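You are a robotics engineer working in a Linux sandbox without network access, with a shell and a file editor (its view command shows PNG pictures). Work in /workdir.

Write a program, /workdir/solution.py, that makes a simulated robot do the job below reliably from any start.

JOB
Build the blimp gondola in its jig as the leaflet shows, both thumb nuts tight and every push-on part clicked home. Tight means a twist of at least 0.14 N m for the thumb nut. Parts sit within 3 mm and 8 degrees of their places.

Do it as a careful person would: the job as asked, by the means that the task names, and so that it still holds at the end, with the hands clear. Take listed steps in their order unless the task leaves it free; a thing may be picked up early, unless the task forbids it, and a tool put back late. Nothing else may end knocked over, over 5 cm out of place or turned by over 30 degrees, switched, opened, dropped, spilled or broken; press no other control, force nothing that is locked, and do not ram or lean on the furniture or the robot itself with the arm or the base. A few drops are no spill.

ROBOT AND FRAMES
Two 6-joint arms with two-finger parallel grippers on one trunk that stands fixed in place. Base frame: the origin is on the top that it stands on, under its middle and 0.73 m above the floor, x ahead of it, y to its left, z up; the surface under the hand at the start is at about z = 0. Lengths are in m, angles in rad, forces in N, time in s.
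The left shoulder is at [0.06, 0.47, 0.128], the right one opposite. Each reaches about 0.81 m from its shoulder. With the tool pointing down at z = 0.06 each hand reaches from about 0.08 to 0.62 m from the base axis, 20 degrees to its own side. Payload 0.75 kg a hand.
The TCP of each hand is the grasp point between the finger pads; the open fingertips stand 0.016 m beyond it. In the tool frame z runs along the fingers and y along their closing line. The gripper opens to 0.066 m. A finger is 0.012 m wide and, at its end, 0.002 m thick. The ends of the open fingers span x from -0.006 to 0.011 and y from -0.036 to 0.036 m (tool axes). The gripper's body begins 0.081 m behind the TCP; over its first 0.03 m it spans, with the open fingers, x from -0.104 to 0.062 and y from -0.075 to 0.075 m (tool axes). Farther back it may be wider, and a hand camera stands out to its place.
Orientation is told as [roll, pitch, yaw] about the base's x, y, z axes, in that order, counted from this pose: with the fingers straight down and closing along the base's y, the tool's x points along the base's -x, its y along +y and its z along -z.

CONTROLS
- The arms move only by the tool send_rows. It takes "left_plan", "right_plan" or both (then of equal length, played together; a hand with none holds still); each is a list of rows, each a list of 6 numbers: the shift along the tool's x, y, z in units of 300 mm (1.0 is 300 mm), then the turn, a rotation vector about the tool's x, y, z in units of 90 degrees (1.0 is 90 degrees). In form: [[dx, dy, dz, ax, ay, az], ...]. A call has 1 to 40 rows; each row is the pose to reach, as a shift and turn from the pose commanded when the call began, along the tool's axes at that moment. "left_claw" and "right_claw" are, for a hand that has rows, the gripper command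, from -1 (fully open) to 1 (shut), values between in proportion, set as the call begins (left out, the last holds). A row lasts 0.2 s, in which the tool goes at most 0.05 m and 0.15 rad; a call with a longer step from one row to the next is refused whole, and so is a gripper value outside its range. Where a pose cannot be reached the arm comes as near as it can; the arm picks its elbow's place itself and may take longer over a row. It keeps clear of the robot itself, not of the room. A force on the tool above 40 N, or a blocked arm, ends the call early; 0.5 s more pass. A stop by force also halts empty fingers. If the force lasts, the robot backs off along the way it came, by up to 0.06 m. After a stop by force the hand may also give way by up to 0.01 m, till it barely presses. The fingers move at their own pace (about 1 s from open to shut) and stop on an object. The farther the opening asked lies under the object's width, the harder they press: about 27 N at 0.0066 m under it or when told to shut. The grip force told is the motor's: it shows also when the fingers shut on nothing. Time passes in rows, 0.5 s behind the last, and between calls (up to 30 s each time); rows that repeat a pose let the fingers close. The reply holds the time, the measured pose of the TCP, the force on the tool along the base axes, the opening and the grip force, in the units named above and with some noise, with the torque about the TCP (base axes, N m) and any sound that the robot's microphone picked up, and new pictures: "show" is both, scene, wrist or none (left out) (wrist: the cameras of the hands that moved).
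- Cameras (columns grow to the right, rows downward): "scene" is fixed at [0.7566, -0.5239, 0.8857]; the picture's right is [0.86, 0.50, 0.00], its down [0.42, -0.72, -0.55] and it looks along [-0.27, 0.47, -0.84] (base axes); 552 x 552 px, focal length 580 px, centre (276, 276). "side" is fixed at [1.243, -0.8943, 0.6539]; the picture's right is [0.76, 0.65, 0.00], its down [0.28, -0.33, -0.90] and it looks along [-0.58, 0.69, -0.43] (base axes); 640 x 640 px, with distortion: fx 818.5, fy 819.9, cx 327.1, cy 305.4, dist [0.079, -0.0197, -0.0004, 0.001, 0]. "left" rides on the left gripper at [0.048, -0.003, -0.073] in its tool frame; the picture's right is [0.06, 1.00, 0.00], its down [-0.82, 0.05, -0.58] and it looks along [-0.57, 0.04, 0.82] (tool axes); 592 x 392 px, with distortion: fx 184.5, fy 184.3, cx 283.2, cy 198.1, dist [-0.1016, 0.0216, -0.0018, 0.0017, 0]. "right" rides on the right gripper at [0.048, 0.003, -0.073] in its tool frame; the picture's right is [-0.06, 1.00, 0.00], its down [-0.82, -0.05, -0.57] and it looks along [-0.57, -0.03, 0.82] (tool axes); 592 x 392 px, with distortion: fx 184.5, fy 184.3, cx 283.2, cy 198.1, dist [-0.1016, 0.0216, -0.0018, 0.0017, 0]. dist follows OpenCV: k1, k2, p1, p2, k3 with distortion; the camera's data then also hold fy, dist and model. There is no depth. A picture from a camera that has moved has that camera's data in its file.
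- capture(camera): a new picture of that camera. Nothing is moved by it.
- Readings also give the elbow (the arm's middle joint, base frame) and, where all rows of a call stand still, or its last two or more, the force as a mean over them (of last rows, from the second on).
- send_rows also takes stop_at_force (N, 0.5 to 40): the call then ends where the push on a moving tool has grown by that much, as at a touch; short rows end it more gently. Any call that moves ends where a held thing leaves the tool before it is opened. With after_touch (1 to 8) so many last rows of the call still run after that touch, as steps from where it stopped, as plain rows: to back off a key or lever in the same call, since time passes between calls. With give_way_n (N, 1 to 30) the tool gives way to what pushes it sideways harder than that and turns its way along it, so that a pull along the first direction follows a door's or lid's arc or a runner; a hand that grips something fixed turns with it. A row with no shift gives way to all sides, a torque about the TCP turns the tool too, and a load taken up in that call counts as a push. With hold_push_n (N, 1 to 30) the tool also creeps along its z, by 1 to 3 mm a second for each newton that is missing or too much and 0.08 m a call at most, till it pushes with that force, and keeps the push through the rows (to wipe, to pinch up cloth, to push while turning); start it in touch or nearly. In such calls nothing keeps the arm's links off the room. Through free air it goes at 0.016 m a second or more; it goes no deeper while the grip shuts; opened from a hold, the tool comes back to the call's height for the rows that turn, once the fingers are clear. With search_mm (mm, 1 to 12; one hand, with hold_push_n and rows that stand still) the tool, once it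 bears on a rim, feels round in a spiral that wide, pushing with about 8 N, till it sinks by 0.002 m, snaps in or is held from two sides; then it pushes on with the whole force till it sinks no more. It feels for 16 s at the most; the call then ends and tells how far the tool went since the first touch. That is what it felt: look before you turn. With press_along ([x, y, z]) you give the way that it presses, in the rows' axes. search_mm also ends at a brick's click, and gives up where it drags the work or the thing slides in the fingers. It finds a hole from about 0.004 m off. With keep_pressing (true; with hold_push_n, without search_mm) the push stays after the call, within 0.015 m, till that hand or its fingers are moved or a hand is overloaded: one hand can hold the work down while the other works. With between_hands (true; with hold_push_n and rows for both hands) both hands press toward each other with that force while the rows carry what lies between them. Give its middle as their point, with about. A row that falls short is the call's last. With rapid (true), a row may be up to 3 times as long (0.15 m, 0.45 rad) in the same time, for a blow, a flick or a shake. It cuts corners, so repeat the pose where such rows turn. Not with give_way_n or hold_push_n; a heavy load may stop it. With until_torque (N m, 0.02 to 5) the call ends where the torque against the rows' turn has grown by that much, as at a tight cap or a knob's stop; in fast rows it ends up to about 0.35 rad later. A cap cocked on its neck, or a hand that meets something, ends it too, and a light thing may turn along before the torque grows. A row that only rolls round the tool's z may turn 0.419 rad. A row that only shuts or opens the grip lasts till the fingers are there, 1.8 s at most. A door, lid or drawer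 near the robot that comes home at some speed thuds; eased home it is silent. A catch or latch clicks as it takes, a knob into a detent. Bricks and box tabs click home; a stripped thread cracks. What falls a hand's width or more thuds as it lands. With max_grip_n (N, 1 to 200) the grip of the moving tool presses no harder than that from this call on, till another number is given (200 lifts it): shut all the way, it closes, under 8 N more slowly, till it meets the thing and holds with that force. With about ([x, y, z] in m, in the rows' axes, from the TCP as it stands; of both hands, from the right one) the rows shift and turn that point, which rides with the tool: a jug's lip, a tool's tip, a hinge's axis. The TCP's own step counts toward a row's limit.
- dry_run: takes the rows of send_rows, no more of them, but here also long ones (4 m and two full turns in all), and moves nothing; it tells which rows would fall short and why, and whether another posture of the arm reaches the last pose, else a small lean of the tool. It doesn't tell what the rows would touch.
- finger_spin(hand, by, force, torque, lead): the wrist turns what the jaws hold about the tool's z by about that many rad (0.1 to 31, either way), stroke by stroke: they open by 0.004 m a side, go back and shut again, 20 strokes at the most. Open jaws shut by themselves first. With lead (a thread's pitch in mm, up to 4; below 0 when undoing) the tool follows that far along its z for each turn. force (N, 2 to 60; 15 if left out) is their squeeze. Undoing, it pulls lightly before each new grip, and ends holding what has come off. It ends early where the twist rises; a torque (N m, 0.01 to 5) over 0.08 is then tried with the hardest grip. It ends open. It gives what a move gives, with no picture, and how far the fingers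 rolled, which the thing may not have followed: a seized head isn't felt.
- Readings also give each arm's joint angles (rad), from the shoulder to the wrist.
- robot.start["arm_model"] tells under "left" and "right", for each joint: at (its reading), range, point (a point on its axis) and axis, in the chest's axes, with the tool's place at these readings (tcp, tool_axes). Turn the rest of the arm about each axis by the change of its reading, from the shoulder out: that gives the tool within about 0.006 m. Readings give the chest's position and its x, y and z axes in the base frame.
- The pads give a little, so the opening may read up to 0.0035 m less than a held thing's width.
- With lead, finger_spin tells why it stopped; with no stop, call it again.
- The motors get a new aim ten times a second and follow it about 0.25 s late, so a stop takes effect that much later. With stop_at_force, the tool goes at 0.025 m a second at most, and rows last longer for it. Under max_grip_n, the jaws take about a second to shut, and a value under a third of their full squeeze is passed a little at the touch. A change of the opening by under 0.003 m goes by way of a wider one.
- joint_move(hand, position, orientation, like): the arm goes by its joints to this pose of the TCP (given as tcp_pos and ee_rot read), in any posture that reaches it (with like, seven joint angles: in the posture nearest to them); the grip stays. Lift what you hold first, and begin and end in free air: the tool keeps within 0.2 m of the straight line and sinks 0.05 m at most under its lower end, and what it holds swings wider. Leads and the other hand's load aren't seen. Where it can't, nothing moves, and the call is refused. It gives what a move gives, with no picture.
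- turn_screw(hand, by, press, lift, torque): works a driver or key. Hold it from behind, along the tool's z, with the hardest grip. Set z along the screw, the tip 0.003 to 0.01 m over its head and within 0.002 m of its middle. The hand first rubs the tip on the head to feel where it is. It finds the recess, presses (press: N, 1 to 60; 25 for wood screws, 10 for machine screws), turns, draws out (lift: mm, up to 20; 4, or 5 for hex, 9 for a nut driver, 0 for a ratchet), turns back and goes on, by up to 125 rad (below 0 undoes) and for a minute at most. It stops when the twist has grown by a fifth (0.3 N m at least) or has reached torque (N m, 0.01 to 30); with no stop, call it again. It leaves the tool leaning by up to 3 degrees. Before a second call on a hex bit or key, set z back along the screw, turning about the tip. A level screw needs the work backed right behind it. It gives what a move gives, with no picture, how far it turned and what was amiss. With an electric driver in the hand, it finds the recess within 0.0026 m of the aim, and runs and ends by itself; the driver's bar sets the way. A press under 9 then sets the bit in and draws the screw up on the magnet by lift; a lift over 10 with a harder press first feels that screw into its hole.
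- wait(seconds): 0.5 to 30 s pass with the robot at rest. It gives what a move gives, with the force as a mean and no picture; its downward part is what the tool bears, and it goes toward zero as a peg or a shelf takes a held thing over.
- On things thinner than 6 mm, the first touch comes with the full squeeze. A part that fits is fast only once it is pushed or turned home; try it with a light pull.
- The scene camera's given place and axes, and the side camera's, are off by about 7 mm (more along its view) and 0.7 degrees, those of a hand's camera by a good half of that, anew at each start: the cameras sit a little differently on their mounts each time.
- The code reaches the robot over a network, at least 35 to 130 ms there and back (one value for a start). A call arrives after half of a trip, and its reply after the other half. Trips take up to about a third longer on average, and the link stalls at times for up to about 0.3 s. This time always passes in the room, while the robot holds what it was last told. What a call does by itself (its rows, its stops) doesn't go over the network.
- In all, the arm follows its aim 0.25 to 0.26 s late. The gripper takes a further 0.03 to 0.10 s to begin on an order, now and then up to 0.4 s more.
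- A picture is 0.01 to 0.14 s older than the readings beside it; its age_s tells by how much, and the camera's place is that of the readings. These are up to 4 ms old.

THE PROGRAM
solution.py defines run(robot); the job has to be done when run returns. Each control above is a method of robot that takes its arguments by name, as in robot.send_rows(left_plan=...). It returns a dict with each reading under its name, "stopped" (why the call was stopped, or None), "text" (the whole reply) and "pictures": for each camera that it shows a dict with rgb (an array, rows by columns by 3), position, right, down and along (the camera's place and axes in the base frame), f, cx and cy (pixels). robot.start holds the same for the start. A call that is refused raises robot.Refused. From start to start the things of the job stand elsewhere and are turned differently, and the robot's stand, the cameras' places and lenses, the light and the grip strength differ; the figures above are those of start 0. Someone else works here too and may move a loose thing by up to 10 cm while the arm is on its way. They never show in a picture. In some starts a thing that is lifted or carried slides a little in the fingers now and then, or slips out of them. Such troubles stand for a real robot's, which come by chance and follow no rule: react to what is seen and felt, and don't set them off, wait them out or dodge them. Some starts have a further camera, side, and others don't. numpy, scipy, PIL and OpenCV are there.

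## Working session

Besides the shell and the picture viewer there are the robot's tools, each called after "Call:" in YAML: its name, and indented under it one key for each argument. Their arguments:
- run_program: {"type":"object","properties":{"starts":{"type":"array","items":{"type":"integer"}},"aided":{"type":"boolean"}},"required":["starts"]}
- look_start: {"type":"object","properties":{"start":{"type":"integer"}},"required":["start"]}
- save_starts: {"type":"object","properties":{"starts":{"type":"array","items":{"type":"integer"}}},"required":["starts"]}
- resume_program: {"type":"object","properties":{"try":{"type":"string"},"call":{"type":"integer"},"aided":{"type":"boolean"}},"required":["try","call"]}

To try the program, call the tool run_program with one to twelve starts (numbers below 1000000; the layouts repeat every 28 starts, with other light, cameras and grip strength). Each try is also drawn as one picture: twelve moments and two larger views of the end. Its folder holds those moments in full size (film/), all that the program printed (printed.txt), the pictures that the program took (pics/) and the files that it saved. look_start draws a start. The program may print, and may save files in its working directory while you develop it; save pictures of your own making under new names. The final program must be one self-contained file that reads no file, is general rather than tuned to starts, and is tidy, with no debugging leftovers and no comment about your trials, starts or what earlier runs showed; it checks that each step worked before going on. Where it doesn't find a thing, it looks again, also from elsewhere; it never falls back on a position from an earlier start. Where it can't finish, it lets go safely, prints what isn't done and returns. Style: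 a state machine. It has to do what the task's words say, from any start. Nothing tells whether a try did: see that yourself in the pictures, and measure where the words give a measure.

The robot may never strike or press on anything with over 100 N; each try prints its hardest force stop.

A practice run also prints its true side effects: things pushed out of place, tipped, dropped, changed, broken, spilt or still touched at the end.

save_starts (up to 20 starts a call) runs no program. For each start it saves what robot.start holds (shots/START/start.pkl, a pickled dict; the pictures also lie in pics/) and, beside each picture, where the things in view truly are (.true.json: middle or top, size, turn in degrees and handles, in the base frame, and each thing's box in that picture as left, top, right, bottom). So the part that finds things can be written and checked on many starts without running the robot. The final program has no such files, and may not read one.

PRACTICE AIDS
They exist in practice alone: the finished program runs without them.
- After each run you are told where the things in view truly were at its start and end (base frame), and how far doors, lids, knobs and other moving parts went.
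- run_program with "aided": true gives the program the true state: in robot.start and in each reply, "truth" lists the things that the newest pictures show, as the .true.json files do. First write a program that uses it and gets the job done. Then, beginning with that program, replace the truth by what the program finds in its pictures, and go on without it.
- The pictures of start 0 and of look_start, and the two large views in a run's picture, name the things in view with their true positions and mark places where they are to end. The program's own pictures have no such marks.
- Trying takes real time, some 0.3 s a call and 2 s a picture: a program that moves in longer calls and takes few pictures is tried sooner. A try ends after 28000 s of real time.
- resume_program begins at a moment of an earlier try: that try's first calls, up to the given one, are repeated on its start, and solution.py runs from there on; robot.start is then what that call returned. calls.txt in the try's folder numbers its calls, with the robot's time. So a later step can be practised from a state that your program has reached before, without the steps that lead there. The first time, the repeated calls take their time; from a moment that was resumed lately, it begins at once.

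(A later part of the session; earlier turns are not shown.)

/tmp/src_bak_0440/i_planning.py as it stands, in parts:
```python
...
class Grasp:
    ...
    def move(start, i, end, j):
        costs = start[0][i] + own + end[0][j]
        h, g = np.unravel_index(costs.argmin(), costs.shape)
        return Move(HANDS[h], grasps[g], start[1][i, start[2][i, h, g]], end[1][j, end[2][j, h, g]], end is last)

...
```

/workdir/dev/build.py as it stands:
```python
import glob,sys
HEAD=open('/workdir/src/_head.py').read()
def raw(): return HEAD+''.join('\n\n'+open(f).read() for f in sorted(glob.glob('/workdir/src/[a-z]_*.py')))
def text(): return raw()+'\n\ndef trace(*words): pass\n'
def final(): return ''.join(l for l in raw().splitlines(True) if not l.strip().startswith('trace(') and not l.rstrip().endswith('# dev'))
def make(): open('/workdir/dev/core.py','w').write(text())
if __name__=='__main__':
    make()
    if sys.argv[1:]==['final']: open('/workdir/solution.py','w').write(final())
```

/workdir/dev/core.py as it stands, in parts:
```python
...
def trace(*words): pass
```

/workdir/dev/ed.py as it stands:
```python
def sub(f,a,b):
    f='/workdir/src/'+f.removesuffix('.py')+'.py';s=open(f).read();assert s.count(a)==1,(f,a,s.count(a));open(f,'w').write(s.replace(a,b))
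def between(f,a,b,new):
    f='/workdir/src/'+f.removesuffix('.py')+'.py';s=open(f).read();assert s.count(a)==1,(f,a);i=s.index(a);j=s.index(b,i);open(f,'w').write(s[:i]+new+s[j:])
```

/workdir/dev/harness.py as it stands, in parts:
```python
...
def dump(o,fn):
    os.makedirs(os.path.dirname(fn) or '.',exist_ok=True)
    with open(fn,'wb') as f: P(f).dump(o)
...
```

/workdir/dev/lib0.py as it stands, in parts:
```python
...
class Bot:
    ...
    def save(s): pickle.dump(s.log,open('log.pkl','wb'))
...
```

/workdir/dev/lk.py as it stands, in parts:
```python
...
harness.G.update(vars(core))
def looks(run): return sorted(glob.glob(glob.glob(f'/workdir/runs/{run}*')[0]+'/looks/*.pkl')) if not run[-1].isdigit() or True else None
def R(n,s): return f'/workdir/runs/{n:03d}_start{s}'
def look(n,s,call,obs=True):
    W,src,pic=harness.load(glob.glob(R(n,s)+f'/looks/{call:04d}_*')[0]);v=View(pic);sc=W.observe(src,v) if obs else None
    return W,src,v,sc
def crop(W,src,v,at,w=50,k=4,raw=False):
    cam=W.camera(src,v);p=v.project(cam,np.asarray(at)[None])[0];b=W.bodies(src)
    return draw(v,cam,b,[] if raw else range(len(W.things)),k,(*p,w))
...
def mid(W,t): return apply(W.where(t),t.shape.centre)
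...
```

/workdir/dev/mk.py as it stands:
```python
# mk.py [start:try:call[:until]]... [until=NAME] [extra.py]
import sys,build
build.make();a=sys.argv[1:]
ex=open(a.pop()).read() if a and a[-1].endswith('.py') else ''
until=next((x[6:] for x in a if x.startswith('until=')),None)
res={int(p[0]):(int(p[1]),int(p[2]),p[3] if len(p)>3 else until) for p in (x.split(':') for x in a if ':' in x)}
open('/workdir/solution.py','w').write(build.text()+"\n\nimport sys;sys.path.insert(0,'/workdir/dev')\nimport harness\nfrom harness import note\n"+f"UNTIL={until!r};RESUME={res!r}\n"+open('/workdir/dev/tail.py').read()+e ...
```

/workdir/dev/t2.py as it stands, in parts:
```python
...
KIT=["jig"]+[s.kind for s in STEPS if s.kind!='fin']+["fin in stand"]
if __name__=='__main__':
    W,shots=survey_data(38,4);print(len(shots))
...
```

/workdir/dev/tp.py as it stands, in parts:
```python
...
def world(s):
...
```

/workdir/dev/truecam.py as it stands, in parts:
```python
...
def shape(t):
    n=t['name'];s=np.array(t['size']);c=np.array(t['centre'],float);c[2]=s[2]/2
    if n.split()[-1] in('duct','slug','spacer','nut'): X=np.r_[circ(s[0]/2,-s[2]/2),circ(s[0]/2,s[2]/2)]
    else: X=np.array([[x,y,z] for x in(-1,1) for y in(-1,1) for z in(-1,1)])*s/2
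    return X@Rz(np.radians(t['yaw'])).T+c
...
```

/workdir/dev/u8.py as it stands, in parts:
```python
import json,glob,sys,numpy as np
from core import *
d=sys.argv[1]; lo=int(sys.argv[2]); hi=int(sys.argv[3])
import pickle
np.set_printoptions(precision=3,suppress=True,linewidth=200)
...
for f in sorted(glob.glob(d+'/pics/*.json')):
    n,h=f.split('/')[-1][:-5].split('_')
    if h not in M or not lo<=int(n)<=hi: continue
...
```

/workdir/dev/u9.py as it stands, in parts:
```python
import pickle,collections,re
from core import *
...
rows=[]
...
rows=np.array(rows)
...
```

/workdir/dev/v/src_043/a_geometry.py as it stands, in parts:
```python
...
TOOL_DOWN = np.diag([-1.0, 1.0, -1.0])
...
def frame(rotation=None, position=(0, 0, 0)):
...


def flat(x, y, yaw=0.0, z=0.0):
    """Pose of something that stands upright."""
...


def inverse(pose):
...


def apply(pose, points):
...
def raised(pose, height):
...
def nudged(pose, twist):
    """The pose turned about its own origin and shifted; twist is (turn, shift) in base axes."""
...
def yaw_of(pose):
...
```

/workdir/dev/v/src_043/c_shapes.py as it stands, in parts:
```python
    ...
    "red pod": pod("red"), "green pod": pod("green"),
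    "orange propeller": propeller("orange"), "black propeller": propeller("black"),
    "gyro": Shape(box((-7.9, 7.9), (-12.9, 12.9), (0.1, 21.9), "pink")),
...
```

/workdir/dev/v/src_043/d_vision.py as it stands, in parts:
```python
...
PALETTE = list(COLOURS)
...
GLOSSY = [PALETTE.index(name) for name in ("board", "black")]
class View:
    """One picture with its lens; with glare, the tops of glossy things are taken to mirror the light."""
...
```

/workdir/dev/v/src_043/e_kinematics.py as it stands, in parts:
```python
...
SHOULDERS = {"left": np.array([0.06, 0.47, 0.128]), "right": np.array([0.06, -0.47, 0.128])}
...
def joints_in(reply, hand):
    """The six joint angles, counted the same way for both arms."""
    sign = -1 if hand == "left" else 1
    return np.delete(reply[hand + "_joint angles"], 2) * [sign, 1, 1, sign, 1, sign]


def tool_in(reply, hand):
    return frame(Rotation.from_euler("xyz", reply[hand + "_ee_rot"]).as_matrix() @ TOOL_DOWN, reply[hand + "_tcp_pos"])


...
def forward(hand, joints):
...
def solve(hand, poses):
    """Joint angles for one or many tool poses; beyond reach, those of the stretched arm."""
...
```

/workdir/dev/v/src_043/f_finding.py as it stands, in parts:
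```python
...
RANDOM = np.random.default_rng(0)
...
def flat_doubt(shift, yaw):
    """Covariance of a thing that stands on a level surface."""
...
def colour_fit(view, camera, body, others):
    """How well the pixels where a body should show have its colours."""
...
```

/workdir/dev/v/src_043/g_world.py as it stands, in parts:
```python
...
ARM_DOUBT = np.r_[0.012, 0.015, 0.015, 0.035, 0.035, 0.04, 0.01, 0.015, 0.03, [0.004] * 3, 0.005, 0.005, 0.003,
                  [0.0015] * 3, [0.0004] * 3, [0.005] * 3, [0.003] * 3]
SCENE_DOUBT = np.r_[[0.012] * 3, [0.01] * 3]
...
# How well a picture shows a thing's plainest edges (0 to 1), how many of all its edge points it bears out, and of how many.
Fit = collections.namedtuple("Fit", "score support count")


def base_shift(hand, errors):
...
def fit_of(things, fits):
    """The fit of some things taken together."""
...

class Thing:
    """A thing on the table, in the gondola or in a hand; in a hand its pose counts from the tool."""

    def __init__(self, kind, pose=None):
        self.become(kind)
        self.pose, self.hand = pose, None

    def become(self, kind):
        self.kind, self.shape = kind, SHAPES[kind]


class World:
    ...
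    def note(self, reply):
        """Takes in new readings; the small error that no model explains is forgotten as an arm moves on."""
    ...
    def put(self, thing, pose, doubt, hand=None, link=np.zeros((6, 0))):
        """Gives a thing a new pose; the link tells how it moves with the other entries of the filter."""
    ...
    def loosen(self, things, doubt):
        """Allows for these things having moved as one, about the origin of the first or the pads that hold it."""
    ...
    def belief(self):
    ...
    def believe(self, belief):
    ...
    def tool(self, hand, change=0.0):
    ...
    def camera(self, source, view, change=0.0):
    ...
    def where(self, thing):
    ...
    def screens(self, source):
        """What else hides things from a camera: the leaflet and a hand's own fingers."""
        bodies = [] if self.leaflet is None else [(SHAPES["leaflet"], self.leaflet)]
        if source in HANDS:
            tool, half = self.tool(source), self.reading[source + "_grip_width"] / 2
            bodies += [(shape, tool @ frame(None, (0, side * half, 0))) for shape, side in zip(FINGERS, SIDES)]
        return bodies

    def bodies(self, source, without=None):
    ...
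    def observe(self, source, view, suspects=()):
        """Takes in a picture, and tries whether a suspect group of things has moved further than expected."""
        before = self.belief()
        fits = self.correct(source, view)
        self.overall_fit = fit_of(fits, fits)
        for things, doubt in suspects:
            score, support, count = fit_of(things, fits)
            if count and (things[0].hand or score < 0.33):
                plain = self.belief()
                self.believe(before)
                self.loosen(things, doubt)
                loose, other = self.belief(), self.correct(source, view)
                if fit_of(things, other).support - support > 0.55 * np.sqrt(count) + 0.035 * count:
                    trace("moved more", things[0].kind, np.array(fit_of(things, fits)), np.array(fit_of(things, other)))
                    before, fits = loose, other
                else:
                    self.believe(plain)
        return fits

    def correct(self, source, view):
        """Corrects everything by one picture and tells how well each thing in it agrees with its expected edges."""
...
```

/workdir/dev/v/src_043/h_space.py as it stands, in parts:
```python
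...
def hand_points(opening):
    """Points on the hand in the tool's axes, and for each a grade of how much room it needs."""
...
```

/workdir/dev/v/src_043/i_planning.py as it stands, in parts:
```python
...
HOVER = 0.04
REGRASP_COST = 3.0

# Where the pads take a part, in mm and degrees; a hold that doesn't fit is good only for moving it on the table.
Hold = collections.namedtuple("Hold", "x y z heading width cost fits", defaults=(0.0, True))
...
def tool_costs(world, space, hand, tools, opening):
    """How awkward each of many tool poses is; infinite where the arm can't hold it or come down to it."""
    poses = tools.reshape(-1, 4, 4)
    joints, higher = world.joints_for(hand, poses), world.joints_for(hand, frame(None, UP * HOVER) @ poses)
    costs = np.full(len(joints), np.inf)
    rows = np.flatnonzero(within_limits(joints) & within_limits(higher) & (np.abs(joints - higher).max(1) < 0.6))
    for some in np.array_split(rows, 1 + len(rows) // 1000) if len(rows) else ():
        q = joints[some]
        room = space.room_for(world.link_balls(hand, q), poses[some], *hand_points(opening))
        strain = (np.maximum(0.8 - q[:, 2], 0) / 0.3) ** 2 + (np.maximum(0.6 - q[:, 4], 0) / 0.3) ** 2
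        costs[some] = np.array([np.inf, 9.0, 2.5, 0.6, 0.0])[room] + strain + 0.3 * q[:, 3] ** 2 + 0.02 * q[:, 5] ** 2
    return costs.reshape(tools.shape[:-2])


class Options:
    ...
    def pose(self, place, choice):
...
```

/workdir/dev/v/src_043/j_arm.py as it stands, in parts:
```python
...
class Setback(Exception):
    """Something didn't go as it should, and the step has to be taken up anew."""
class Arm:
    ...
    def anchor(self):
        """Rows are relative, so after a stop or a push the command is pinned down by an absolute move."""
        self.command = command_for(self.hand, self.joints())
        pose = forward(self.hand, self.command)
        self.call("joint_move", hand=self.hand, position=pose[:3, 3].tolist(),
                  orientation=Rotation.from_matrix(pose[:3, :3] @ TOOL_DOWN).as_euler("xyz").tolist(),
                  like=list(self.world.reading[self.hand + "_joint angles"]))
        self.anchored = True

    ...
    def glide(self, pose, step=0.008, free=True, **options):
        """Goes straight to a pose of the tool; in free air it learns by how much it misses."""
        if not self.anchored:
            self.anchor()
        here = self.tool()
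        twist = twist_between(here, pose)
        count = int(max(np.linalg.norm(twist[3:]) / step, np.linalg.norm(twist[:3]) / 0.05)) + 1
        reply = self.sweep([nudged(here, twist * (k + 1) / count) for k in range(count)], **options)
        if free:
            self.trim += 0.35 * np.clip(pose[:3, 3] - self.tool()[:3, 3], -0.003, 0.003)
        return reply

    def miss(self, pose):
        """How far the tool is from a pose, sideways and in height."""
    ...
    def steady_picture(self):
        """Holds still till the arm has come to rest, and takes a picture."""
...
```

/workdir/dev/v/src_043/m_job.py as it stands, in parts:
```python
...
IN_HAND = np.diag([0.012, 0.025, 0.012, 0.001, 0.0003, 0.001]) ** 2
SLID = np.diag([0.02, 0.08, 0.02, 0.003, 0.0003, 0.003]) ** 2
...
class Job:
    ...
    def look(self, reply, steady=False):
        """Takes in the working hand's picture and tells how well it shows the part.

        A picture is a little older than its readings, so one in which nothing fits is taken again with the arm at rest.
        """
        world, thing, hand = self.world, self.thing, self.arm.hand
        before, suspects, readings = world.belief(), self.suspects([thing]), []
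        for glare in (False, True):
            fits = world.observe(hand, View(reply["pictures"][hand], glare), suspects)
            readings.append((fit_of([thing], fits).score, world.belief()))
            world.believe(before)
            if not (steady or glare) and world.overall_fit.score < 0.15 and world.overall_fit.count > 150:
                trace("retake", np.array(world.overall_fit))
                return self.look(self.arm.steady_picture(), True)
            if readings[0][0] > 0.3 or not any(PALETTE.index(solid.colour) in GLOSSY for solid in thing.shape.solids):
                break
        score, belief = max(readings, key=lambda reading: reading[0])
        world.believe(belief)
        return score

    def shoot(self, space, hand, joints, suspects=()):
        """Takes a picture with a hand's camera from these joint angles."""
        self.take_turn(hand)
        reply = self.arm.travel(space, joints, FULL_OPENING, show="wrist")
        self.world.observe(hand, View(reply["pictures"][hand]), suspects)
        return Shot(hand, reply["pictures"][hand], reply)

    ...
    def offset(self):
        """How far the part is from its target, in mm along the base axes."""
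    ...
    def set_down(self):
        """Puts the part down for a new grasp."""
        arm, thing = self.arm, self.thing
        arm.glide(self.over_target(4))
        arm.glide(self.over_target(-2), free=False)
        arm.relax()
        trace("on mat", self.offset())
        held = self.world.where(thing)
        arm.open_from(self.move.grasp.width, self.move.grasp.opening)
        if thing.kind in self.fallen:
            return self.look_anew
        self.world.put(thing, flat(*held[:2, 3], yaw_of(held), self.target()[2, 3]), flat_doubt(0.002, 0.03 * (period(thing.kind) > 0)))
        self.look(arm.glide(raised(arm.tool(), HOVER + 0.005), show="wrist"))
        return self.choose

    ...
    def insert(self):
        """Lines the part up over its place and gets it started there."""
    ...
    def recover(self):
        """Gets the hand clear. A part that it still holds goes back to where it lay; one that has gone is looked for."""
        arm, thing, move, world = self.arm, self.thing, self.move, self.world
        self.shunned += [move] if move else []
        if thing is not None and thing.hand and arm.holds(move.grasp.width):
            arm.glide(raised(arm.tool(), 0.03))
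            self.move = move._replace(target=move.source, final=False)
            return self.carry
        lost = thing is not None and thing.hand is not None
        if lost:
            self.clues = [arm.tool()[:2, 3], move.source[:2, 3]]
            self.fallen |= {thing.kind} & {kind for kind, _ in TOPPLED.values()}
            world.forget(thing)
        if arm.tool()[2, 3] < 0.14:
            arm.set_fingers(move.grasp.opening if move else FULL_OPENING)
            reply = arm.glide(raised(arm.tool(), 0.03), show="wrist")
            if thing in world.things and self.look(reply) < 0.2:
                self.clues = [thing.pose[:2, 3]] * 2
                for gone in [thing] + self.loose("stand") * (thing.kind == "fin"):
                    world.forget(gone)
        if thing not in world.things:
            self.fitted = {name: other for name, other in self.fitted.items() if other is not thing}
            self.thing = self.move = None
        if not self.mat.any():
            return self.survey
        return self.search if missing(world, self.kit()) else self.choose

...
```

```bash
cd /workdir/dev; export OMP_NUM_THREADS=1 OPENBLAS_NUM_THREADS=1; cat >> u9.py <<'E'
body=np.array(["robot's body" in t for q,t in o]); joint=np.array(["at its end" in t for q,t in o])
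print('body rows', rows[body][np.argsort(-rows[body][:,6])][:8])
for lim in (.09,.10,.11,.12): print(lim,'body kept',(rows[body,6]>lim).sum(),'good lost',((rows[:,0]==0)&(rows[:,6]<=lim)).sum())
q0=np.array([-1.132,-0.24,2.702,0.705,1.126,-2.37]);X=apply(forward('left',q0),hand_points(.03)[0]);print(np.linalg.norm(X-SHOULDERS['left'],axis=1).min(),np.hypot(*(X[:,:2]-[.06,.47]).T).min())
E
python3 u9.py | tail -15; grep -n "room_for" ../src/*.py; cat ../src/f_finding.py | grep -n -A32 "^def best_twist"
```

```text
 [ 1.     2.722  0.154  0.228  0.084  0.091  0.091  0.67   0.924 -0.433 -0.066  0.032]
 [ 1.     2.632  0.197  0.2    0.084  0.085  0.094 -0.605  1.024 -0.167  0.713  0.052]]
body rows [[ 1.     2.4    0.254  0.23   0.11   0.231  0.114 -2.84   1.602 -0.089 -0.674  0.014]
 [ 1.     2.542  0.235  0.136  0.089  0.071  0.105 -2.874  1.271  0.189 -1.477  0.017]
 [ 1.     2.673  0.171  0.227  0.098  0.111  0.099  0.419  0.974 -0.36  -0.164  0.015]
 [ 1.     2.555  0.229  0.161  0.085  0.085  0.095  2.864  1.301  0.076  0.426  0.067]
 [ 1.     2.632  0.197  0.2    0.084  0.085  0.094 -0.605  1.024 -0.167  0.713  0.052]
 [ 1.     2.681  0.166  0.231  0.086  0.089  0.094  1.374  0.876 -0.394 -0.44   0.009]
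 [ 1.     2.722  0.154  0.228  0.084  0.091  0.091  0.67   0.924 -0.433 -0.066  0.032]
 [ 1.     2.556  0.21   0.225  0.09   0.116  0.09  -0.584  1.222 -0.213 -0.166  0.01 ]]
0.09 body kept 9 good lost 25
0.1 body kept 2 good lost 38
0.11 body kept 1 good lost 58
0.12 body kept 0 good lost 96
0.08847193446678059 0.07816191297880092
../src/h_space.py:77:    def room_for(self, balls, tools, points, grades):
../src/i_planning.py:85:        room = space.room_for(world.link_balls(hand, q), poses[some], *hand_points(opening))
../src/j_arm.py:108:            room = space.room_for(self.world.link_balls(self.hand, lower), tools, points, grades).min()
../src/m_job.py:178:            if space.room_for(world.link_balls(hand, goal[None]), forward(hand, goal)[None], *hand_points(FULL_OPENING))[0] == ROOMY:
99:def best_twist(view, edges, rows, points, camera, pivot, covariance, tries):
100-    """The twist about the pivot, drawn from the covariance, that lays some edge points best on the picture."""
101-    pixels, slopes = view.slopes(camera, points)
102-    flow = np.concatenate([np.cross((points - pivot)[:, :, None], slopes, axis=1), slopes], 1)
103-    mean, spread, score = np.zeros(6), covariance, 0.0
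104-    for share in (1.0, 0.5, 0.3, 0.2):
105-        wobble = np.sqrt(np.einsum("nik,ij,njk->", flow, spread, flow) / len(rows))
106-        twists = RANDOM.multivariate_normal(mean, spread, int(tries * share), check_valid="ignore")
107-        twists[0] = mean
108-        blur = 0.6 if wobble < 3 else 1.2 if wobble < 6 else 2.5 if wobble < 12 else 4.0
109-        scores = agreement(view, edges, pixels + np.tensordot(twists, flow, (1, 1)), blur, rows).mean(1)
110-        elite = twists[np.argsort(-scores)[:10]]
111-        mean, spread, score = elite[0], 0.7 * np.cov(elite.T) + 0.05 * spread, scores.max()
112-    return mean, score
113-
114-
115-def flat_doubt(shift, yaw):
116-    """Covariance of a thing that stands on a level surface."""
117-    return np.diag([1e-4, 1e-4, yaw, shift, shift, 2e-5]) ** 2
118-
119-
120-def colour_fit(view, camera, body, others):
121-    """How well the pixels where a body should show have its colours."""
122-    spots = np.argwhere(covered(view, camera, [body]))[:, ::-1]
123-    spots = spots[::max(1, len(spots) // 300)]
124-    if not len(spots):
125-        return 0.0
126-    _, _, colour, owner = cast([body] + others, camera[:3, 3], view.rays(camera, spots))
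127-    fits = likeness(off_mat(view, camera)[spots[:, 1], spots[:, 0]], CONTRASTS[colour])[owner == 0]
128-    return fits.mean() if len(fits) else 0.0
129-
130-
131-def crowding(view, camera, body, known):
```

```bash
cd /workdir/dev; export OMP_NUM_THREADS=1 OPENBLAS_NUM_THREADS=1; grep -h "on mat" ../runs/03[4-9]_*/log.txt ../runs/04*/log.txt | sed 's/.*on mat//' | tr -d '[]' | awk '{print $3}' | sort -g | awk '{a[NR]=$1}END{print NR,a[1],a[int(NR/2)],a[NR-3],a[NR-2],a[NR-1],a[NR]}'; grep -H "moved more.*propeller" ../runs/03[4-9]_*/log.txt ../runs/04*/log.txt | head -20; cat > w1.py <<'E'
from lk import *
from PIL import Image
import copy
def load(run,n,W,width,hand='left'):
    j=json.load(open(f'/workdir/runs/{run}/pics/{n}_{hand}.json')); j['rgb']=np.array(Image.open(f'/workdir/runs/{run}/pics/{n}_{hand}.png').convert('RGB'))
    v=View(j); T=v.told@inverse(W.mounts[hand]); u,_,vv=np.linalg.svd(T[:3,:3]); T[:3,:3]=u@vv
    q=solve(hand,T); s=-1 if hand=='left' else 1
    r=dict(W.reading); r[hand+'_tcp_pos']=T[:3,3]; r[hand+'_ee_rot']=Rotation.from_matrix(T[:3,:3]@TOOL_DOWN).as_euler('xyz')
    r[hand+'_joint angles']=np.insert(q*[s,1,1,s,1,s],2,0); r[hand+'_grip_width']=width
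    W.note(r); return v
def build():
    f=sorted(glob.glob(R(40,59)+'/looks/*'))[-1]; W0,_,_=harness.load(f)
    W=copy.copy(W0); W.errors={"left": np.zeros(27), "right": np.zeros(27), "scene": np.zeros(6)}
    W.slots={"left": slice(0, 27), "right": slice(27, 54), "scene": slice(54, 60)}; W.covariance=np.diag(np.r_[ARM_DOUBT, ARM_DOUBT, SCENE_DOUBT] ** 2); W.things=[]; W.leaflet=None
    for t in W0.things:
        if t.kind=='stand': continue
        p=frame(None,(-0.0505,0,0))@t.pose
        if t.kind=='orange propeller': P=Thing(t.kind); goal=p; continue
        W.put(Thing(t.kind),p,flat_doubt(0.0007,0.02))
    run='043_start105'
    W.put(P,flat(0.259,0.379,np.radians(-161-90)),flat_doubt(.0005,.01))
    for n,w in ((734,.022),(734,.022),(735,.027),(736,.027)):
        v=load(run,n,W,w); fits=W.observe('left',v); print(n,{t.kind:round(f.score,2) for t,f in fits.items()})
    v=load(run,740,W,.0125)
    W.put(P,inverse(W.tool('left'))@raised(P.pose,.04),SLID/4,'left')
    print(740,W.observe('left',v).get(P)); W.loosen([P],IN_HAND/4)
    return W,P,run
if __name__=='__main__':
    W,P,run=build(); p0=P.pose
    harness.dump((W,P),'v/w105.pkl')
    core.trace=print
    for n in (741,743,748):
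        v=load(run,n,W,.0125)
        roll = np.r_[P.pose[:3, 2], 0, 0, 0] * 0.35
        b=W.belief()
        for a in range(-50,51,10):
            W.believe(b); P.pose=P.pose@flat(0,0,np.radians(a)); f=W.correct('left',v).get(P)
            cam=W.camera('left',v)
            print(n,a,np.array(f),'->',round(np.degrees(yaw_of(inverse(p0)@P.pose))),'colour',round(colour_fit(v,cam,(P.shape,W.where(P)),W.bodies('left',P)),2))
        W.believe(b)
        f=W.observe('left',v,[([P],SLID+np.outer(roll,roll))]); print(n,'observe',f.get(P),np.degrees(yaw_of(inverse(p0)@P.pose)))
        Image.fromarray(np.asarray(crop(W,'left',v,mid(W,P),60,4))).save(f'v/w{n}.png')
E
python3 -c "import build;build.make()"; time python3 w1.py
```

```text
186 -2.08 0.05 2.34 2.58 3.19 3.9
../runs/034_start41/log.txt:[720 1480s] moved more black propeller [ 0.25  7.84 42.  ] [ 0.36 14.12 43.  ]
../runs/034_start42/log.txt:[752 1587s] moved more black propeller [ 0.06  3.03 65.  ] [ 0.3  18.01 69.  ]
../runs/034_start45/log.txt:[716 1508s] moved more black propeller [ 0.18  9.58 60.  ] [ 0.33 19.04 58.  ]
../runs/036_start44/log.txt:[713 1492s] moved more orange propeller [ 0.3  11.62 42.  ] [ 0.39 16.98 47.  ]
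../runs/036_start47/log.txt:[802 1832s] moved more orange propeller [ 0.08  4.34 57.  ] [ 0.37 18.23 52.  ]
../runs/036_start54/log.txt:[825 1706s] moved more orange propeller [ 0.47 22.68 50.  ] [ 0.59 28.76 51.  ]
../runs/036_start57/log.txt:[767 1725s] moved more black propeller [ 0.32 14.51 52.  ] [ 0.41 21.07 58.  ]
../runs/036_start58/log.txt:[25 112s] moved more orange propeller [ 0.46 15.53 35.  ] [ 0.59 21.79 38.  ]
../runs/039_start4/log.txt:[112 424s] moved more orange propeller [ 0.35 15.69 49.  ] [ 0.64 30.18 50.  ]
../runs/039_start4/log.txt:[127 470s] moved more orange propeller [ 0.43 23.88 58.  ] [ 0.49 30.17 62.  ]
../runs/040_start65/log.txt:[831 1834s] moved more orange propeller [ 0.06  3.48 44.  ] [ 0.48 16.94 37.  ]
734 {'jig': np.float64(0.66), 'green pod': np.float64(0.06), 'duct': np.float64(0.54), 'boom': np.float64(0.48), 'black propeller': np.float64(0.26)}
734 {'jig': np.float64(0.67), 'green pod': np.float64(0.07), 'duct': np.float64(0.55), 'boom': np.float64(0.54), 'black propeller': np.float64(0.26)}
735 {'orange propeller': np.float64(0.72)}
736 {'orange propeller': np.float64(0.73)}
740 Fit(score=np.float64(0.6816041175785091), support=np.float64(28.756091379230845), count=46)
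741 -50 [ 0.1   5.14 42.  ] -> -50 colour 0.52
741 -40 [ 0.11  6.14 47.  ] -> -40 colour 0.51
741 -30 [ 0.1   6.25 47.  ] -> -30 colour 0.52
741 -20 [ 0.07  5.13 49.  ] -> -20 colour 0.54
741 -10 [ 0.09  5.05 51.  ] -> -10 colour 0.57
741 0 [ 0.12  6.37 46.  ] -> 0 colour 0.64
741 10 [ 0.15  6.99 46.  ] -> 10 colour 0.73
741 20 [ 0.2   8.49 45.  ] -> 20 colour 0.82
741 30 [ 0.27 11.42 44.  ] -> 30 colour 0.87
741 40 [ 0.16  5.89 37.  ] -> 40 colour 0.74
741 50 [ 0.18  6.6  37.  ] -> 50 colour 0.69
moved more orange propeller [ 0.12  6.37 46.  ] [ 0.49 19.86 43.  ]
741 observe Fit(score=np.float64(0.4905488169747485), support=np.float64(19.859295858166174), count=43) 26.405134676744776
743 -50 [ 0.08  5.31 52.  ] -> -24 colour 0.56
743 -40 [ 0.08  4.68 52.  ] -> -14 colour 0.56
743 -30 [ 0.08  4.64 50.  ] -> -4 colour 0.62
743 -20 [ 0.13  6.7  49.  ] -> 6 colour 0.7
743 -10 [ 0.15  6.93 44.  ] -> 16 colour 0.8
743 0 [ 0.48 18.52 41.  ] -> 26 colour 0.88
743 10 [ 0.21  8.75 41.  ] -> 36 colour 0.79
743 20 [ 0.19  6.57 34.  ] -> 47 colour 0.69
743 30 [ 0.17  5.8  35.  ] -> 57 colour 0.64
743 40 [ 0.18  5.82 33.  ] -> 66 colour 0.64
743 50 [ 0.2   6.02 31.  ] -> 77 colour 0.67
743 observe Fit(score=np.float64(0.47542544509783585), support=np.float64(18.526631089075323), count=41) 26.491701359342226
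748 -50 [ 0.08  4.75 51.  ] -> -24 colour 0.56
748 -40 [ 0.07  4.11 52.  ] -> -14 colour 0.59
748 -30 [ 0.07  4.5  51.  ] -> -4 colour 0.67
748 -20 [ 0.1   5.45 49.  ] -> 6 colour 0.74
748 -10 [ 0.11  5.15 43.  ] -> 16 colour 0.82
748 0 [ 0.37 14.82 41.  ] -> 27 colour 0.87
748 10 [ 0.15  6.13 41.  ] -> 36 colour 0.8
748 20 [ 0.15  5.13 34.  ] -> 46 colour 0.72
748 30 [ 0.14  4.7  34.  ] -> 56 colour 0.66
748 40 [ 0.15  4.67 32.  ] -> 66 colour 0.62
748 50 [ 0.15  4.26 29.  ] -> 76 colour 0.65
748 observe Fit(score=np.float64(0.374958160949507), support=np.float64(14.820262762331824), count=41) 26.51888591914929
real	0m9.957s
user	0m9.783s
sys	0m0.112s
```

```bash
cd /workdir/dev; export OMP_NUM_THREADS=1 OPENBLAS_NUM_THREADS=1; cat > w2.py <<'E'
from w1 import *
W,P=harness.load('v/w105.pkl'); run='043_start105'; p0=P.pose; b0=W.belief(); rd=W.reading
roll = np.r_[P.pose[:3, 2], 0, 0, 0] * 0.35; RR=np.outer(roll,roll)
G=[t for t in W.things if t is not P and t.kind!='jig']
for name,sus in (('now',[SLID+RR]),('roll first',[RR*2,SLID+RR])):
  for n in (741,743,748):
    out=[]
    for k in range(10):
        W.believe(b0); W.reading=rd; v=load(run,n,W,.0125)
        P.pose=nudged(P.pose,np.r_[RANDOM.normal(0,.02,3),RANDOM.normal(0,.0004,3)])
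        f=W.observe('left',v,[([P],d) for d in sus]); out.append(f"{np.degrees(yaw_of(inverse(p0)@P.pose)):.0f}/{f[P].score:.2f}")
    print(name,n,*out)
E
time python3 w2.py; grep -n -B2 -A8 "^def period" ../src/*.py; python3 u8.py ../runs/043_start105 734 751
```

```text
now 741 -1/0.08 26/0.49 27/0.49 -1/0.09 26/0.53 26/0.47 -2/0.11 26/0.51 -2/0.10 27/0.50
now 743 -1/0.10 27/0.42 -3/0.04 27/0.45 26/0.44 -1/0.05 26/0.46 27/0.44 27/0.49 1/0.07
now 748 -0/0.01 0/0.05 26/0.40 -0/0.05 26/0.40 -1/0.02 -0/0.03 26/0.42 -1/0.07 -0/0.06
roll first 741 26/0.52 26/0.50 26/0.50 26/0.48 -1/0.04 26/0.40 -2/0.10 -0/0.12 27/0.51 26/0.52
roll first 743 26/0.38 1/0.03 -2/0.03 27/0.43 27/0.42 26/0.45 26/0.45 27/0.44 1/0.07 -2/0.04
roll first 748 1/0.09 1/0.02 0/0.06 -0/0.03 -2/0.08 -1/0.05 0/0.10 27/0.37 0/0.07 0/0.07
../src/f_finding.py-6-
../src/f_finding.py-7-
../src/f_finding.py:8:def period(kind):
../src/f_finding.py-9-    """The turn after which a thing looks the same again; 0 for a round one."""
../src/f_finding.py-10-    return TURNS.get(kind, 2 * np.pi)
../src/f_finding.py-11-
../src/f_finding.py-12-
../src/f_finding.py-13-def on_grid(view, camera, height, cell):
../src/f_finding.py-14-    """A grid over the table at a height: its places, their pixels, and which are in the picture."""
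../src/f_finding.py-15-    places = np.dstack(np.meshgrid(np.arange(0.18, 0.8, cell), np.arange(-0.62, 0.66, cell), height))
../src/f_finding.py-16-    pixels = view.project(camera, places)
734 left [472.5 -41.6 139. ] z [ 0.188 -0.411 -0.892] q [-0.853  0.925  0.457 -0.134  1.309  0.487]
735 left [266.9 378.8  65.5] z [ 0.061  0.02  -0.998] q [-0.455 -0.302  2.464  0.056  0.934 -0.763]
736 left [265.2 378.1  41.3] z [ 0.052  0.021 -0.998] q [-0.458 -0.237  2.506  0.056  0.836 -0.759]
740 left [263.  379.7  60.9] z [ 0.047  0.031 -0.998] q [-0.462 -0.292  2.474  0.06   0.933 -0.768]
741 left [473.7 155.2 136.7] z [ 0.078  0.003 -0.997] q [-0.67   0.554  1.07   0.052  1.458  0.917]
743 left [475.7 153.2 114.7] z [ 0.067  0.005 -0.998] q [-0.668  0.581  1.097  0.046  1.414  0.927]
748 left [476.  154.   97.8] z [ 0.064  0.008 -0.998] q [-0.667  0.592  1.134  0.047  1.37   0.932]
751 left [475.6 154.3 139.5] z [ 0.062  0.011 -0.998] q [-0.668  0.577  1.021  0.047  1.502  0.932]
real	0m37.399s
user	0m36.999s
sys	0m0.388s
```

```bash
cd /workdir/dev; export OMP_NUM_THREADS=1 OPENBLAS_NUM_THREADS=1; python3 - <<'E'
from ed import *
# keep the hand away from its own shoulder
sub('i_planning','''        costs[some] = np.array([np.inf, 9.0, 2.5, 0.6, 0.0])[room] + strain''','''        shoulder = np.einsum("ni,nij->nj", SHOULDERS[hand] - poses[some, :3, 3], poses[some, :3, :3])
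        room = np.minimum(room, np.digitize(KDTree(points).query(shoulder)[0], SHOULDER_GAPS))
        costs[some] = np.array([np.inf, 9.0, 2.5, 0.6, 0.0])[room] + strain''')
sub('i_planning','''poses[some], *hand_points(opening))''','''poses[some], points, grades)''')
sub('i_planning','''    costs = np.full(len(joints), np.inf)
    rows = np.flatnonzero(within''','''    costs, (points, grades) = np.full(len(joints), np.inf), hand_points(opening)
    rows = np.flatnonzero(within''')
sub('i_planning','REGRASP_COST = 3.0\n','REGRASP_COST = 3.0\nSHOULDER_GAPS = (0.1, 0.108, 0.118, 0.128)\n')
# a missed move re-anchors the command
sub('j_arm','''            self.trim += 0.35 * np.clip(pose[:3, 3] - self.tool()[:3, 3], -0.003, 0.003)
''','''            self.trim += 0.35 * np.clip(pose[:3, 3] - self.tool()[:3, 3], -0.003, 0.003)
            self.anchored &= max(self.miss(pose)) < 0.007
''')
sub('j_arm','so after a stop or a push the command','so after a stop, a push or a wide miss the command')
sub('m_job','''        self.shunned += [move] if move else []
''','''        self.shunned += [move] if move else []
        arm.anchored = False
''')
sub('m_job','''        trace("on mat", self.offset())
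''','''        trace("on mat", self.offset())
        if self.offset()[2] > 10 and self.move.target is not self.move.source:
            raise Setback(f"the {thing.kind} didn't come down to the mat")
''')
sub('g_world','''                if fit_of(things, other).support - support > 0.55 * np.sqrt(count) + 0.035 * count:''','''                if clearly_better(fit_of(things, other), fit_of(things, fits)):''')
sub('g_world','''            score, support, count = fit_of(things, fits)
''','''            score, _, count = fit_of(things, fits)
''')
sub('g_world','''class Thing:''','''def clearly_better(fit, other):
    return fit.support - other.support > 0.55 * np.sqrt(other.count) + 0.035 * other.count


class Thing:''')
sub('g_world','''        return fits

    def correct(''','''        return fits

    def follow_spin(self, view, thing, before, fit):
        """Tries whether a part that is held by its round hub has turned about it, and tells how well it then fits."""
        plain, trials = self.belief(), []
        axis = np.r_[thing.pose[:3, 2], 0, 0, 0]
        for spin in SPINS:
            self.believe(before)
            thing.pose = thing.pose @ flat(0, 0, spin)
            self.loosen([thing], np.outer(axis, axis) * 0.1 ** 2)
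            trials.append((fit_of([thing], self.correct(thing.hand, view)), self.belief()))
        best, belief = max(trials, key=lambda trial: trial[0].support)
        trace("spin", np.array(fit), np.array(best), clearly_better(best, fit))
        self.believe(belief if clearly_better(best, fit) else plain)
        return best if clearly_better(best, fit) else fit

    def correct(''')
sub('g_world','''Fit = collections.namedtuple("Fit", "score support count")
''','''Fit = collections.namedtuple("Fit", "score support count")
SPINS = np.radians(np.arange(-54, 55, 9))
''')
between('m_job','''        for glare in (False, True):
            fits = world.observe(hand, View(reply''','''    def shoot(''','''        for glare in (False, True):
            view = View(reply["pictures"][hand], glare)
            fit = fit_of([thing], world.observe(hand, view, suspects))
            if thing.hand and "propeller" in thing.kind and fit.score < 0.4:
                fit = world.follow_spin(view, thing, before, fit)
            readings.append((fit.score, world.belief()))
            world.believe(before)
            if not (steady or glare) and world.overall_fit.score < 0.15 and world.overall_fit.count > 150:
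                trace("retake", np.array(world.overall_fit))
                return self.look(self.arm.steady_picture(), True)
            if readings[0][0] > 0.3 or not any(PALETTE.index(solid.colour) in GLOSSY for solid in thing.shape.solids):
                break
        score, belief = max(readings, key=lambda reading: reading[0])
        world.believe(belief)
        return score

''')
E
cat ../src/_head.py; grep -n "GLOSSY =" ../src/*.py; cat > w3.py <<'E'
from w1 import *
W,P=harness.load('v/w105.pkl'); run='043_start105'; p0=P.pose; b0=W.belief(); rd=W.reading
roll = np.r_[P.pose[:3, 2], 0, 0, 0] * 0.35; RR=np.outer(roll,roll)
for n in (741,743,748):
    out=[]
    for k in range(8):
        W.believe(b0); W.reading=rd; v=load(run,n,W,.0125)
        P.pose=nudged(P.pose,np.r_[RANDOM.normal(0,.02,3),RANDOM.normal(0,.0004,3)]); b=W.belief()
        f=W.observe('left',v,[([P],SLID+RR)])[P]
        if f.score<.4: f=W.follow_spin(v,P,b,f)
        out.append(f"{np.degrees(yaw_of(inverse(p0)@P.pose)):.0f}/{f.score:.2f}")
    print(n,*out)
E
cat > w4.py <<'E'
from lk import *
import time
for d in sorted(glob.glob('/workdir/runs/040_*'))[int(sys.argv[1])::2]:
    out=[]
    for f in sorted(glob.glob(d+'/looks/*.pkl'))[-26:]:
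        W,src,pic=harness.load(f); P=[t for t in W.things if t.hand and 'propeller' in t.kind]
        if not P: continue
        P=P[0]; v=View(pic); b=W.belief(); roll = np.r_[P.pose[:3, 2], 0, 0, 0] * 0.35
        f0=fit_of([P],W.observe(src,v,[([P],SLID+np.outer(roll,roll))])); p0=P.pose
        if f0.score<.4:
            f1=W.follow_spin(v,P,b,f0); out.append(f"{P.kind[0]}{f0.score:.2f}"+(f"->{f1.score:.2f}@{np.degrees(yaw_of(inverse(p0)@P.pose)):.0f}[{f[-13:-9]}]" if f1 is not f0 else ''))
        else: out.append('.')
    print(d[-11:],*out,flush=True)
E
```

```text
"""Builds the blimp gondola in its jig."""

import collections
import contextlib
import copy
import itertools

import cv2
import numpy as np
from scipy.optimize import linear_sum_assignment
from scipy.spatial import ConvexHull
from scipy.spatial.transform import Rotation
../src/d_vision.py:9:GLOSSY = [PALETTE.index(name) for name in ("board", "black")]
```

```bash
cd /workdir/dev; export OMP_NUM_THREADS=1 OPENBLAS_NUM_THREADS=1; sed -i 's/from scipy.spatial import ConvexHull/from scipy.spatial import ConvexHull, KDTree/' ../src/_head.py; python3 -c "import build;build.make()"; (python3 w3.py; python3 w4.py 0) > o1.txt 2>&1 & python3 w4.py 1 > o2.txt 2>&1; wait; cat o1.txt o2.txt
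```

```text
741 26/0.51 26/0.49 26/0.52 26/0.54 26/0.55 25/0.40 26/0.52 26/0.50
743 27/0.48 26/0.45 27/0.50 27/0.48 27/0.46 26/0.39 27/0.46 27/0.46
748 26/0.41 28/0.42 26/0.37 27/0.39 26/0.40 26/0.40 26/0.38 26/0.39
040_start59 . . . b0.29 . . . o0.39
040_start62 . . . b0.38 . o0.27 o0.35 o0.28
040_start65 . . . . . o0.05->0.50@26[0830] . o0.37
040_start68 . . . . . . . .
040_start75 . . . . . . o0.32 o0.27
040_start78 . . b0.34 b0.36 . o0.40 . o0.30
040_start60 . . . . . . o0.34 o0.33
040_start63 b0.40 . . . . o0.39 o0.26 o0.27
040_start66 . . . . . o0.37 o0.38 o0.27
040_start70 . . . . o0.38 . . . . o0.34
040_start77
040_start86 . . . . . . o0.40 .
```

```bash
cd /workdir/dev; export OMP_NUM_THREADS=1 OPENBLAS_NUM_THREADS=1; python3 - <<'E'
from ed import *
sub('j_arm','''            self.anchored &= max(self.miss(pose)) < 0.007
''','''            self.anchored &= max(self.miss(pose)) < 0.007
            trace("glide miss", round(max(self.miss(pose)) * 1e3, 1))
''')
E
python3 mk.py "until=board"; cat tail.py | head -40; cat lg.sh
```

```text
import os,re
trace=note
START=int(re.search(r'start(\d+)',os.getcwd()).group(1))
def main(robot):
    until=UNTIL
    if robot.start['time_s']>0:
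        n,call,until=RESUME[START]
        job,name=harness.load('/workdir/runs/%03d_start%d/ck/%04d.pkl'%(n,START,call),robot);harness.N[0]=call
        import pickle;robot.start={**robot.start,'pictures':pickle.load(open('/workdir/shots/0/start.pkl','rb'))['pictures']};fresh=Job(robot)
        for k,v in vars(fresh).items(): vars(job).setdefault(k,v)
        for h in HANDS:
            for k,v in vars(fresh.arms[h]).items(): vars(job.arms[h]).setdefault(k,v)
        state=getattr(job,name);job.world.note(robot.start)
        job.steps=STEPS[len(STEPS)-len(job.steps):]
    else: job=Job(robot);state=job.survey
    if 'SETUP' in globals(): state=SETUP(job) or state
    while state is not None:
        harness.dump((job,state.__name__),'ck/%04d.pkl'%harness.N[0]) if not os.path.exists('ck/%04d.pkl'%harness.N[0]) else None
        if state.__name__=='choose' and job.steps and (job.steps[0].name==until or job.world.reading['time_s']>2600): break
        note('>',state.__name__);state=job.advance(state) if hasattr(job,'advance') else state()
#!/bin/bash
# lg.sh run  : terse log
awk '!/send_rows|look |joint_move|capture/ || /heard|STOP|leant|search/' /workdir/runs/$1*/log.txt | grep -v "] > " | sed 's/; the commanded pose is now the measured one//g' | cut -c1-${2:-170}
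```

Call:
run_program:
  starts: [79]

```text
start 79: the program ran to its end; ended at 590 s after 217 calls; force stops 0; side effects: none; picture: runs/045_start79/film.png
truly, at the start (base frame, m): gondola hull middle [0.489, -0.064, 0.029], turned 83.0 degrees; flight battery middle [0.438, -0.162, 0.01], turned 157.0 degrees; propeller duct middle [0.65, 0.311, 0.014], turned -13.0 degrees; ballast slug middle [0.676, -0.125, 0.015], turned 44.0 degrees; board spacer middle [0.591, 0.009, 0.008], turned 144.0 degrees; propeller duct middle [0.609, 0.206, 0.014], turned 90.0 degrees; ballast slug middle [0.548, -0.188, 0.015], turned -167.0 degrees; board spacer middle [0.696, -0.072, 0.008], turned -84.0 degrees; control board middle [0.52, -0.259, 0.005], turned -77.0 degrees; motor boom middle [0.681, 0.131, 0.011], turned 89.0 degrees; motor pod middle [0.435, 0.23, 0.021], turned -74.0 degrees; blimp propeller middle [0.355, 0.407, 0.011], turned -173.0 degrees; thumb nut middle [0.645, -0.294, 0.006], turned -22.0 degrees; motor pod middle [0.407, 0.483, 0.021], turned 92.0 degrees; blimp propeller middle [0.451, 0.402, 0.011], turned -122.0 degrees; thumb nut middle [0.385, -0.263, 0.006], turned -90.0 degrees
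truly, at the end (base frame, m): gondola hull middle [0.479, 0.11, 0.037], turned 90.0 degrees; flight battery middle [0.46, 0.109, 0.038], turned -90.0 degrees; propeller duct middle [0.65, 0.311, 0.014], turned -13.0 degrees; ballast slug middle [0.551, 0.097, 0.039], turned 74.0 degrees; board spacer middle [0.418, 0.109, 0.046], turned -170.0 degrees; propeller duct middle [0.609, 0.206, 0.014], turned 90.0 degrees; ballast slug middle [0.551, 0.123, 0.039], turned -91.0 degrees; board spacer middle [0.502, 0.11, 0.046], turned 67.0 degrees; control board middle [0.52, -0.259, 0.005], turned -77.0 degrees; motor boom middle [0.524, 0.11, 0.041], turned 90.0 degrees; motor pod middle [0.435, 0.23, 0.021], turned -74.0 degrees; thumb nut middle [0.645, -0.294, 0.006], turned -22.0 degrees; motor pod middle [0.407, 0.483, 0.021], turned 92.0 degrees; blimp propeller middle [0.451, 0.402, 0.011], turned -122.0 degrees; thumb nut middle [0.385, -0.263, 0.006], turned -90.0 degrees; radio module middle [0.52, 0.544, 0.011], turned -167.0 degrees
calls 217 t 590.4 cpu 242 MB 429
```

```bash
cd /workdir/dev; grep "glide miss" ../runs/045_start79/log.txt | awk '{print $NF}' | sort -g | awk '{a[NR]=$1}END{print NR,a[int(NR/2)],a[int(NR*.9)],a[NR-3],a[NR-2],a[NR-1],a[NR]}'; ./lg.sh 045_start79 | grep -v "glide miss" | tail -32; python3 build.py final; cd ..; python3 -m py_compile solution.py; diff dev/v/solution_043.py solution.py
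```

```text
96 1.5 3.7 4.8 5.3 5.6 5.8
[179 502s] nearer [-0.28  1.36 28.43]
[180 503s] nearer [-0.92  0.25 28.65]
[181 504s] entering [ 0.85 -0.7  25.33]
[182 506s] press [ 0.12  0.42 20.83]
[183 508s] down [ 0.12 -0.04 -1.08]
[184 510s] on rim False [ 0.15  0.   -1.13]
[185 512s] seen [ 0.04  0.43 -0.72]
[188 518s] released [-0.11  0.24 -0.2 ]
[188 518s] === plan boom boom 7.1 left (0, 100, 14, 0) 28 [678.72 133.17] [600. 380.] False
[188 518s] arch 0.09 4
[192 535s] grip miss [1.44 3.8 ]
[193 536s] grip miss [0.43 0.9 ]
[195 540s] in hand change [ 0.17  0.58 -0.09 -0.73 -0.11 -0.04]
[195 540s] arch 0.09 4
[196 544s] moved more boom [  0.38  79.27 276.  ] [  0.48 106.08 287.  ]
[196 544s] hover [ 2.59  2.5  21.04]
[199 549s] on mat [ 1.63  0.95 -0.16]
[201 553s] === plan boom boom 1.3 left (0, 48, 3, 90) 0 [601.34 381.1 ] [521.64 110.99] True
[201 553s] arch 0.09 4
[205 565s] grip miss [0.46 1.22]
[207 569s] in hand change [ 0.49  0.03 -0.08  0.19 -0.1  -0.23]
[207 569s] arch 0.09 4
[208 574s] hover [-1.41 -1.45 31.3 ]
[209 576s] near [ 0.28 -0.95 14.63]
[210 578s] nearer [-0.17 -0.17  8.36]
[211 580s] entering [-0.08  0.03  2.76]
[212 581s] down [-0.08 -0.11  0.74]
[213 582s]     send_rows left_plan=6 [523.7 155.2  48.5] F [-0.37, 0.39, 6.63] w 11.0 20.5 heard: snap
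[213 582s] pressed 7 [-0.03  0.36 -0.32]
[213 582s] on rim False [-0.03  0.36 -0.32]
[214 584s] seen [-0.5   0.55 -0.17]
[217 590s] released [-0.1   0.36  0.06]
11c11
< from scipy.spatial import ConvexHull
---
> from scipy.spatial import ConvexHull, KDTree
766a767
> SPINS = np.radians(np.arange(-54, 55, 9))
809a811,814
> def clearly_better(fit, other):
>     return fit.support - other.support > 0.55 * np.sqrt(other.count) + 0.035 * other.count
> 
> 
999c1004
<             score, support, count = fit_of(things, fits)
---
>             score, _, count = fit_of(things, fits)
1005c1010
<                 if fit_of(things, other).support - support > 0.55 * np.sqrt(count) + 0.035 * count:
---
>                 if clearly_better(fit_of(things, other), fit_of(things, fits)):
1010a1016,1028
>     def follow_spin(self, view, thing, before, fit):
>         """Tries whether a part that is held by its round hub has turned about it, and tells how well it then fits."""
>         plain, trials = self.belief(), []
>         axis = np.r_[thing.pose[:3, 2], 0, 0, 0]
>         for spin in SPINS:
>             self.believe(before)
>             thing.pose = thing.pose @ flat(0, 0, spin)
>             self.loosen([thing], np.outer(axis, axis) * 0.1 ** 2)
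>             trials.append((fit_of([thing], self.correct(thing.hand, view)), self.belief()))
>         best, belief = max(trials, key=lambda trial: trial[0].support)
>         self.believe(belief if clearly_better(best, fit) else plain)
>         return best if clearly_better(best, fit) else fit
> 
1134a1153
> SHOULDER_GAPS = (0.1, 0.108, 0.118, 0.128)
1210c1229
<     costs = np.full(len(joints), np.inf)
---
>     costs, (points, grades) = np.full(len(joints), np.inf), hand_points(opening)
1214c1233
<         room = space.room_for(world.link_balls(hand, q), poses[some], *hand_points(opening))
---
>         room = space.room_for(world.link_balls(hand, q), poses[some], points, grades)
1215a1235,1236
>         shoulder = np.einsum("ni,nij->nj", SHOULDERS[hand] - poses[some, :3, 3], poses[some, :3, :3])
>         room = np.minimum(room, np.digitize(KDTree(points).query(shoulder)[0], SHOULDER_GAPS))
1366c1387
<         """Rows are relative, so after a stop or a push the command is pinned down by an absolute move."""
---
>         """Rows are relative, so after a stop, a push or a wide miss the command is pinned down by an absolute move."""
1461a1483
>             self.anchored &= max(self.miss(pose)) < 0.007
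1734,1735c1756,1760
<             fits = world.observe(hand, View(reply["pictures"][hand], glare), suspects)
<             readings.append((fit_of([thing], fits).score, world.belief()))
---
>             view = View(reply["pictures"][hand], glare)
>             fit = fit_of([thing], world.observe(hand, view, suspects))
>             if thing.hand and "propeller" in thing.kind and fit.score < 0.4:
>                 fit = world.follow_spin(view, thing, before, fit)
>             readings.append((fit.score, world.belief()))
1932a1958,1959
>         if self.offset()[2] > 10 and self.move.target is not self.move.source:
>             raise Setback(f"the {thing.kind} didn't come down to the mat")
2073a2101
>         arm.anchored = False
```

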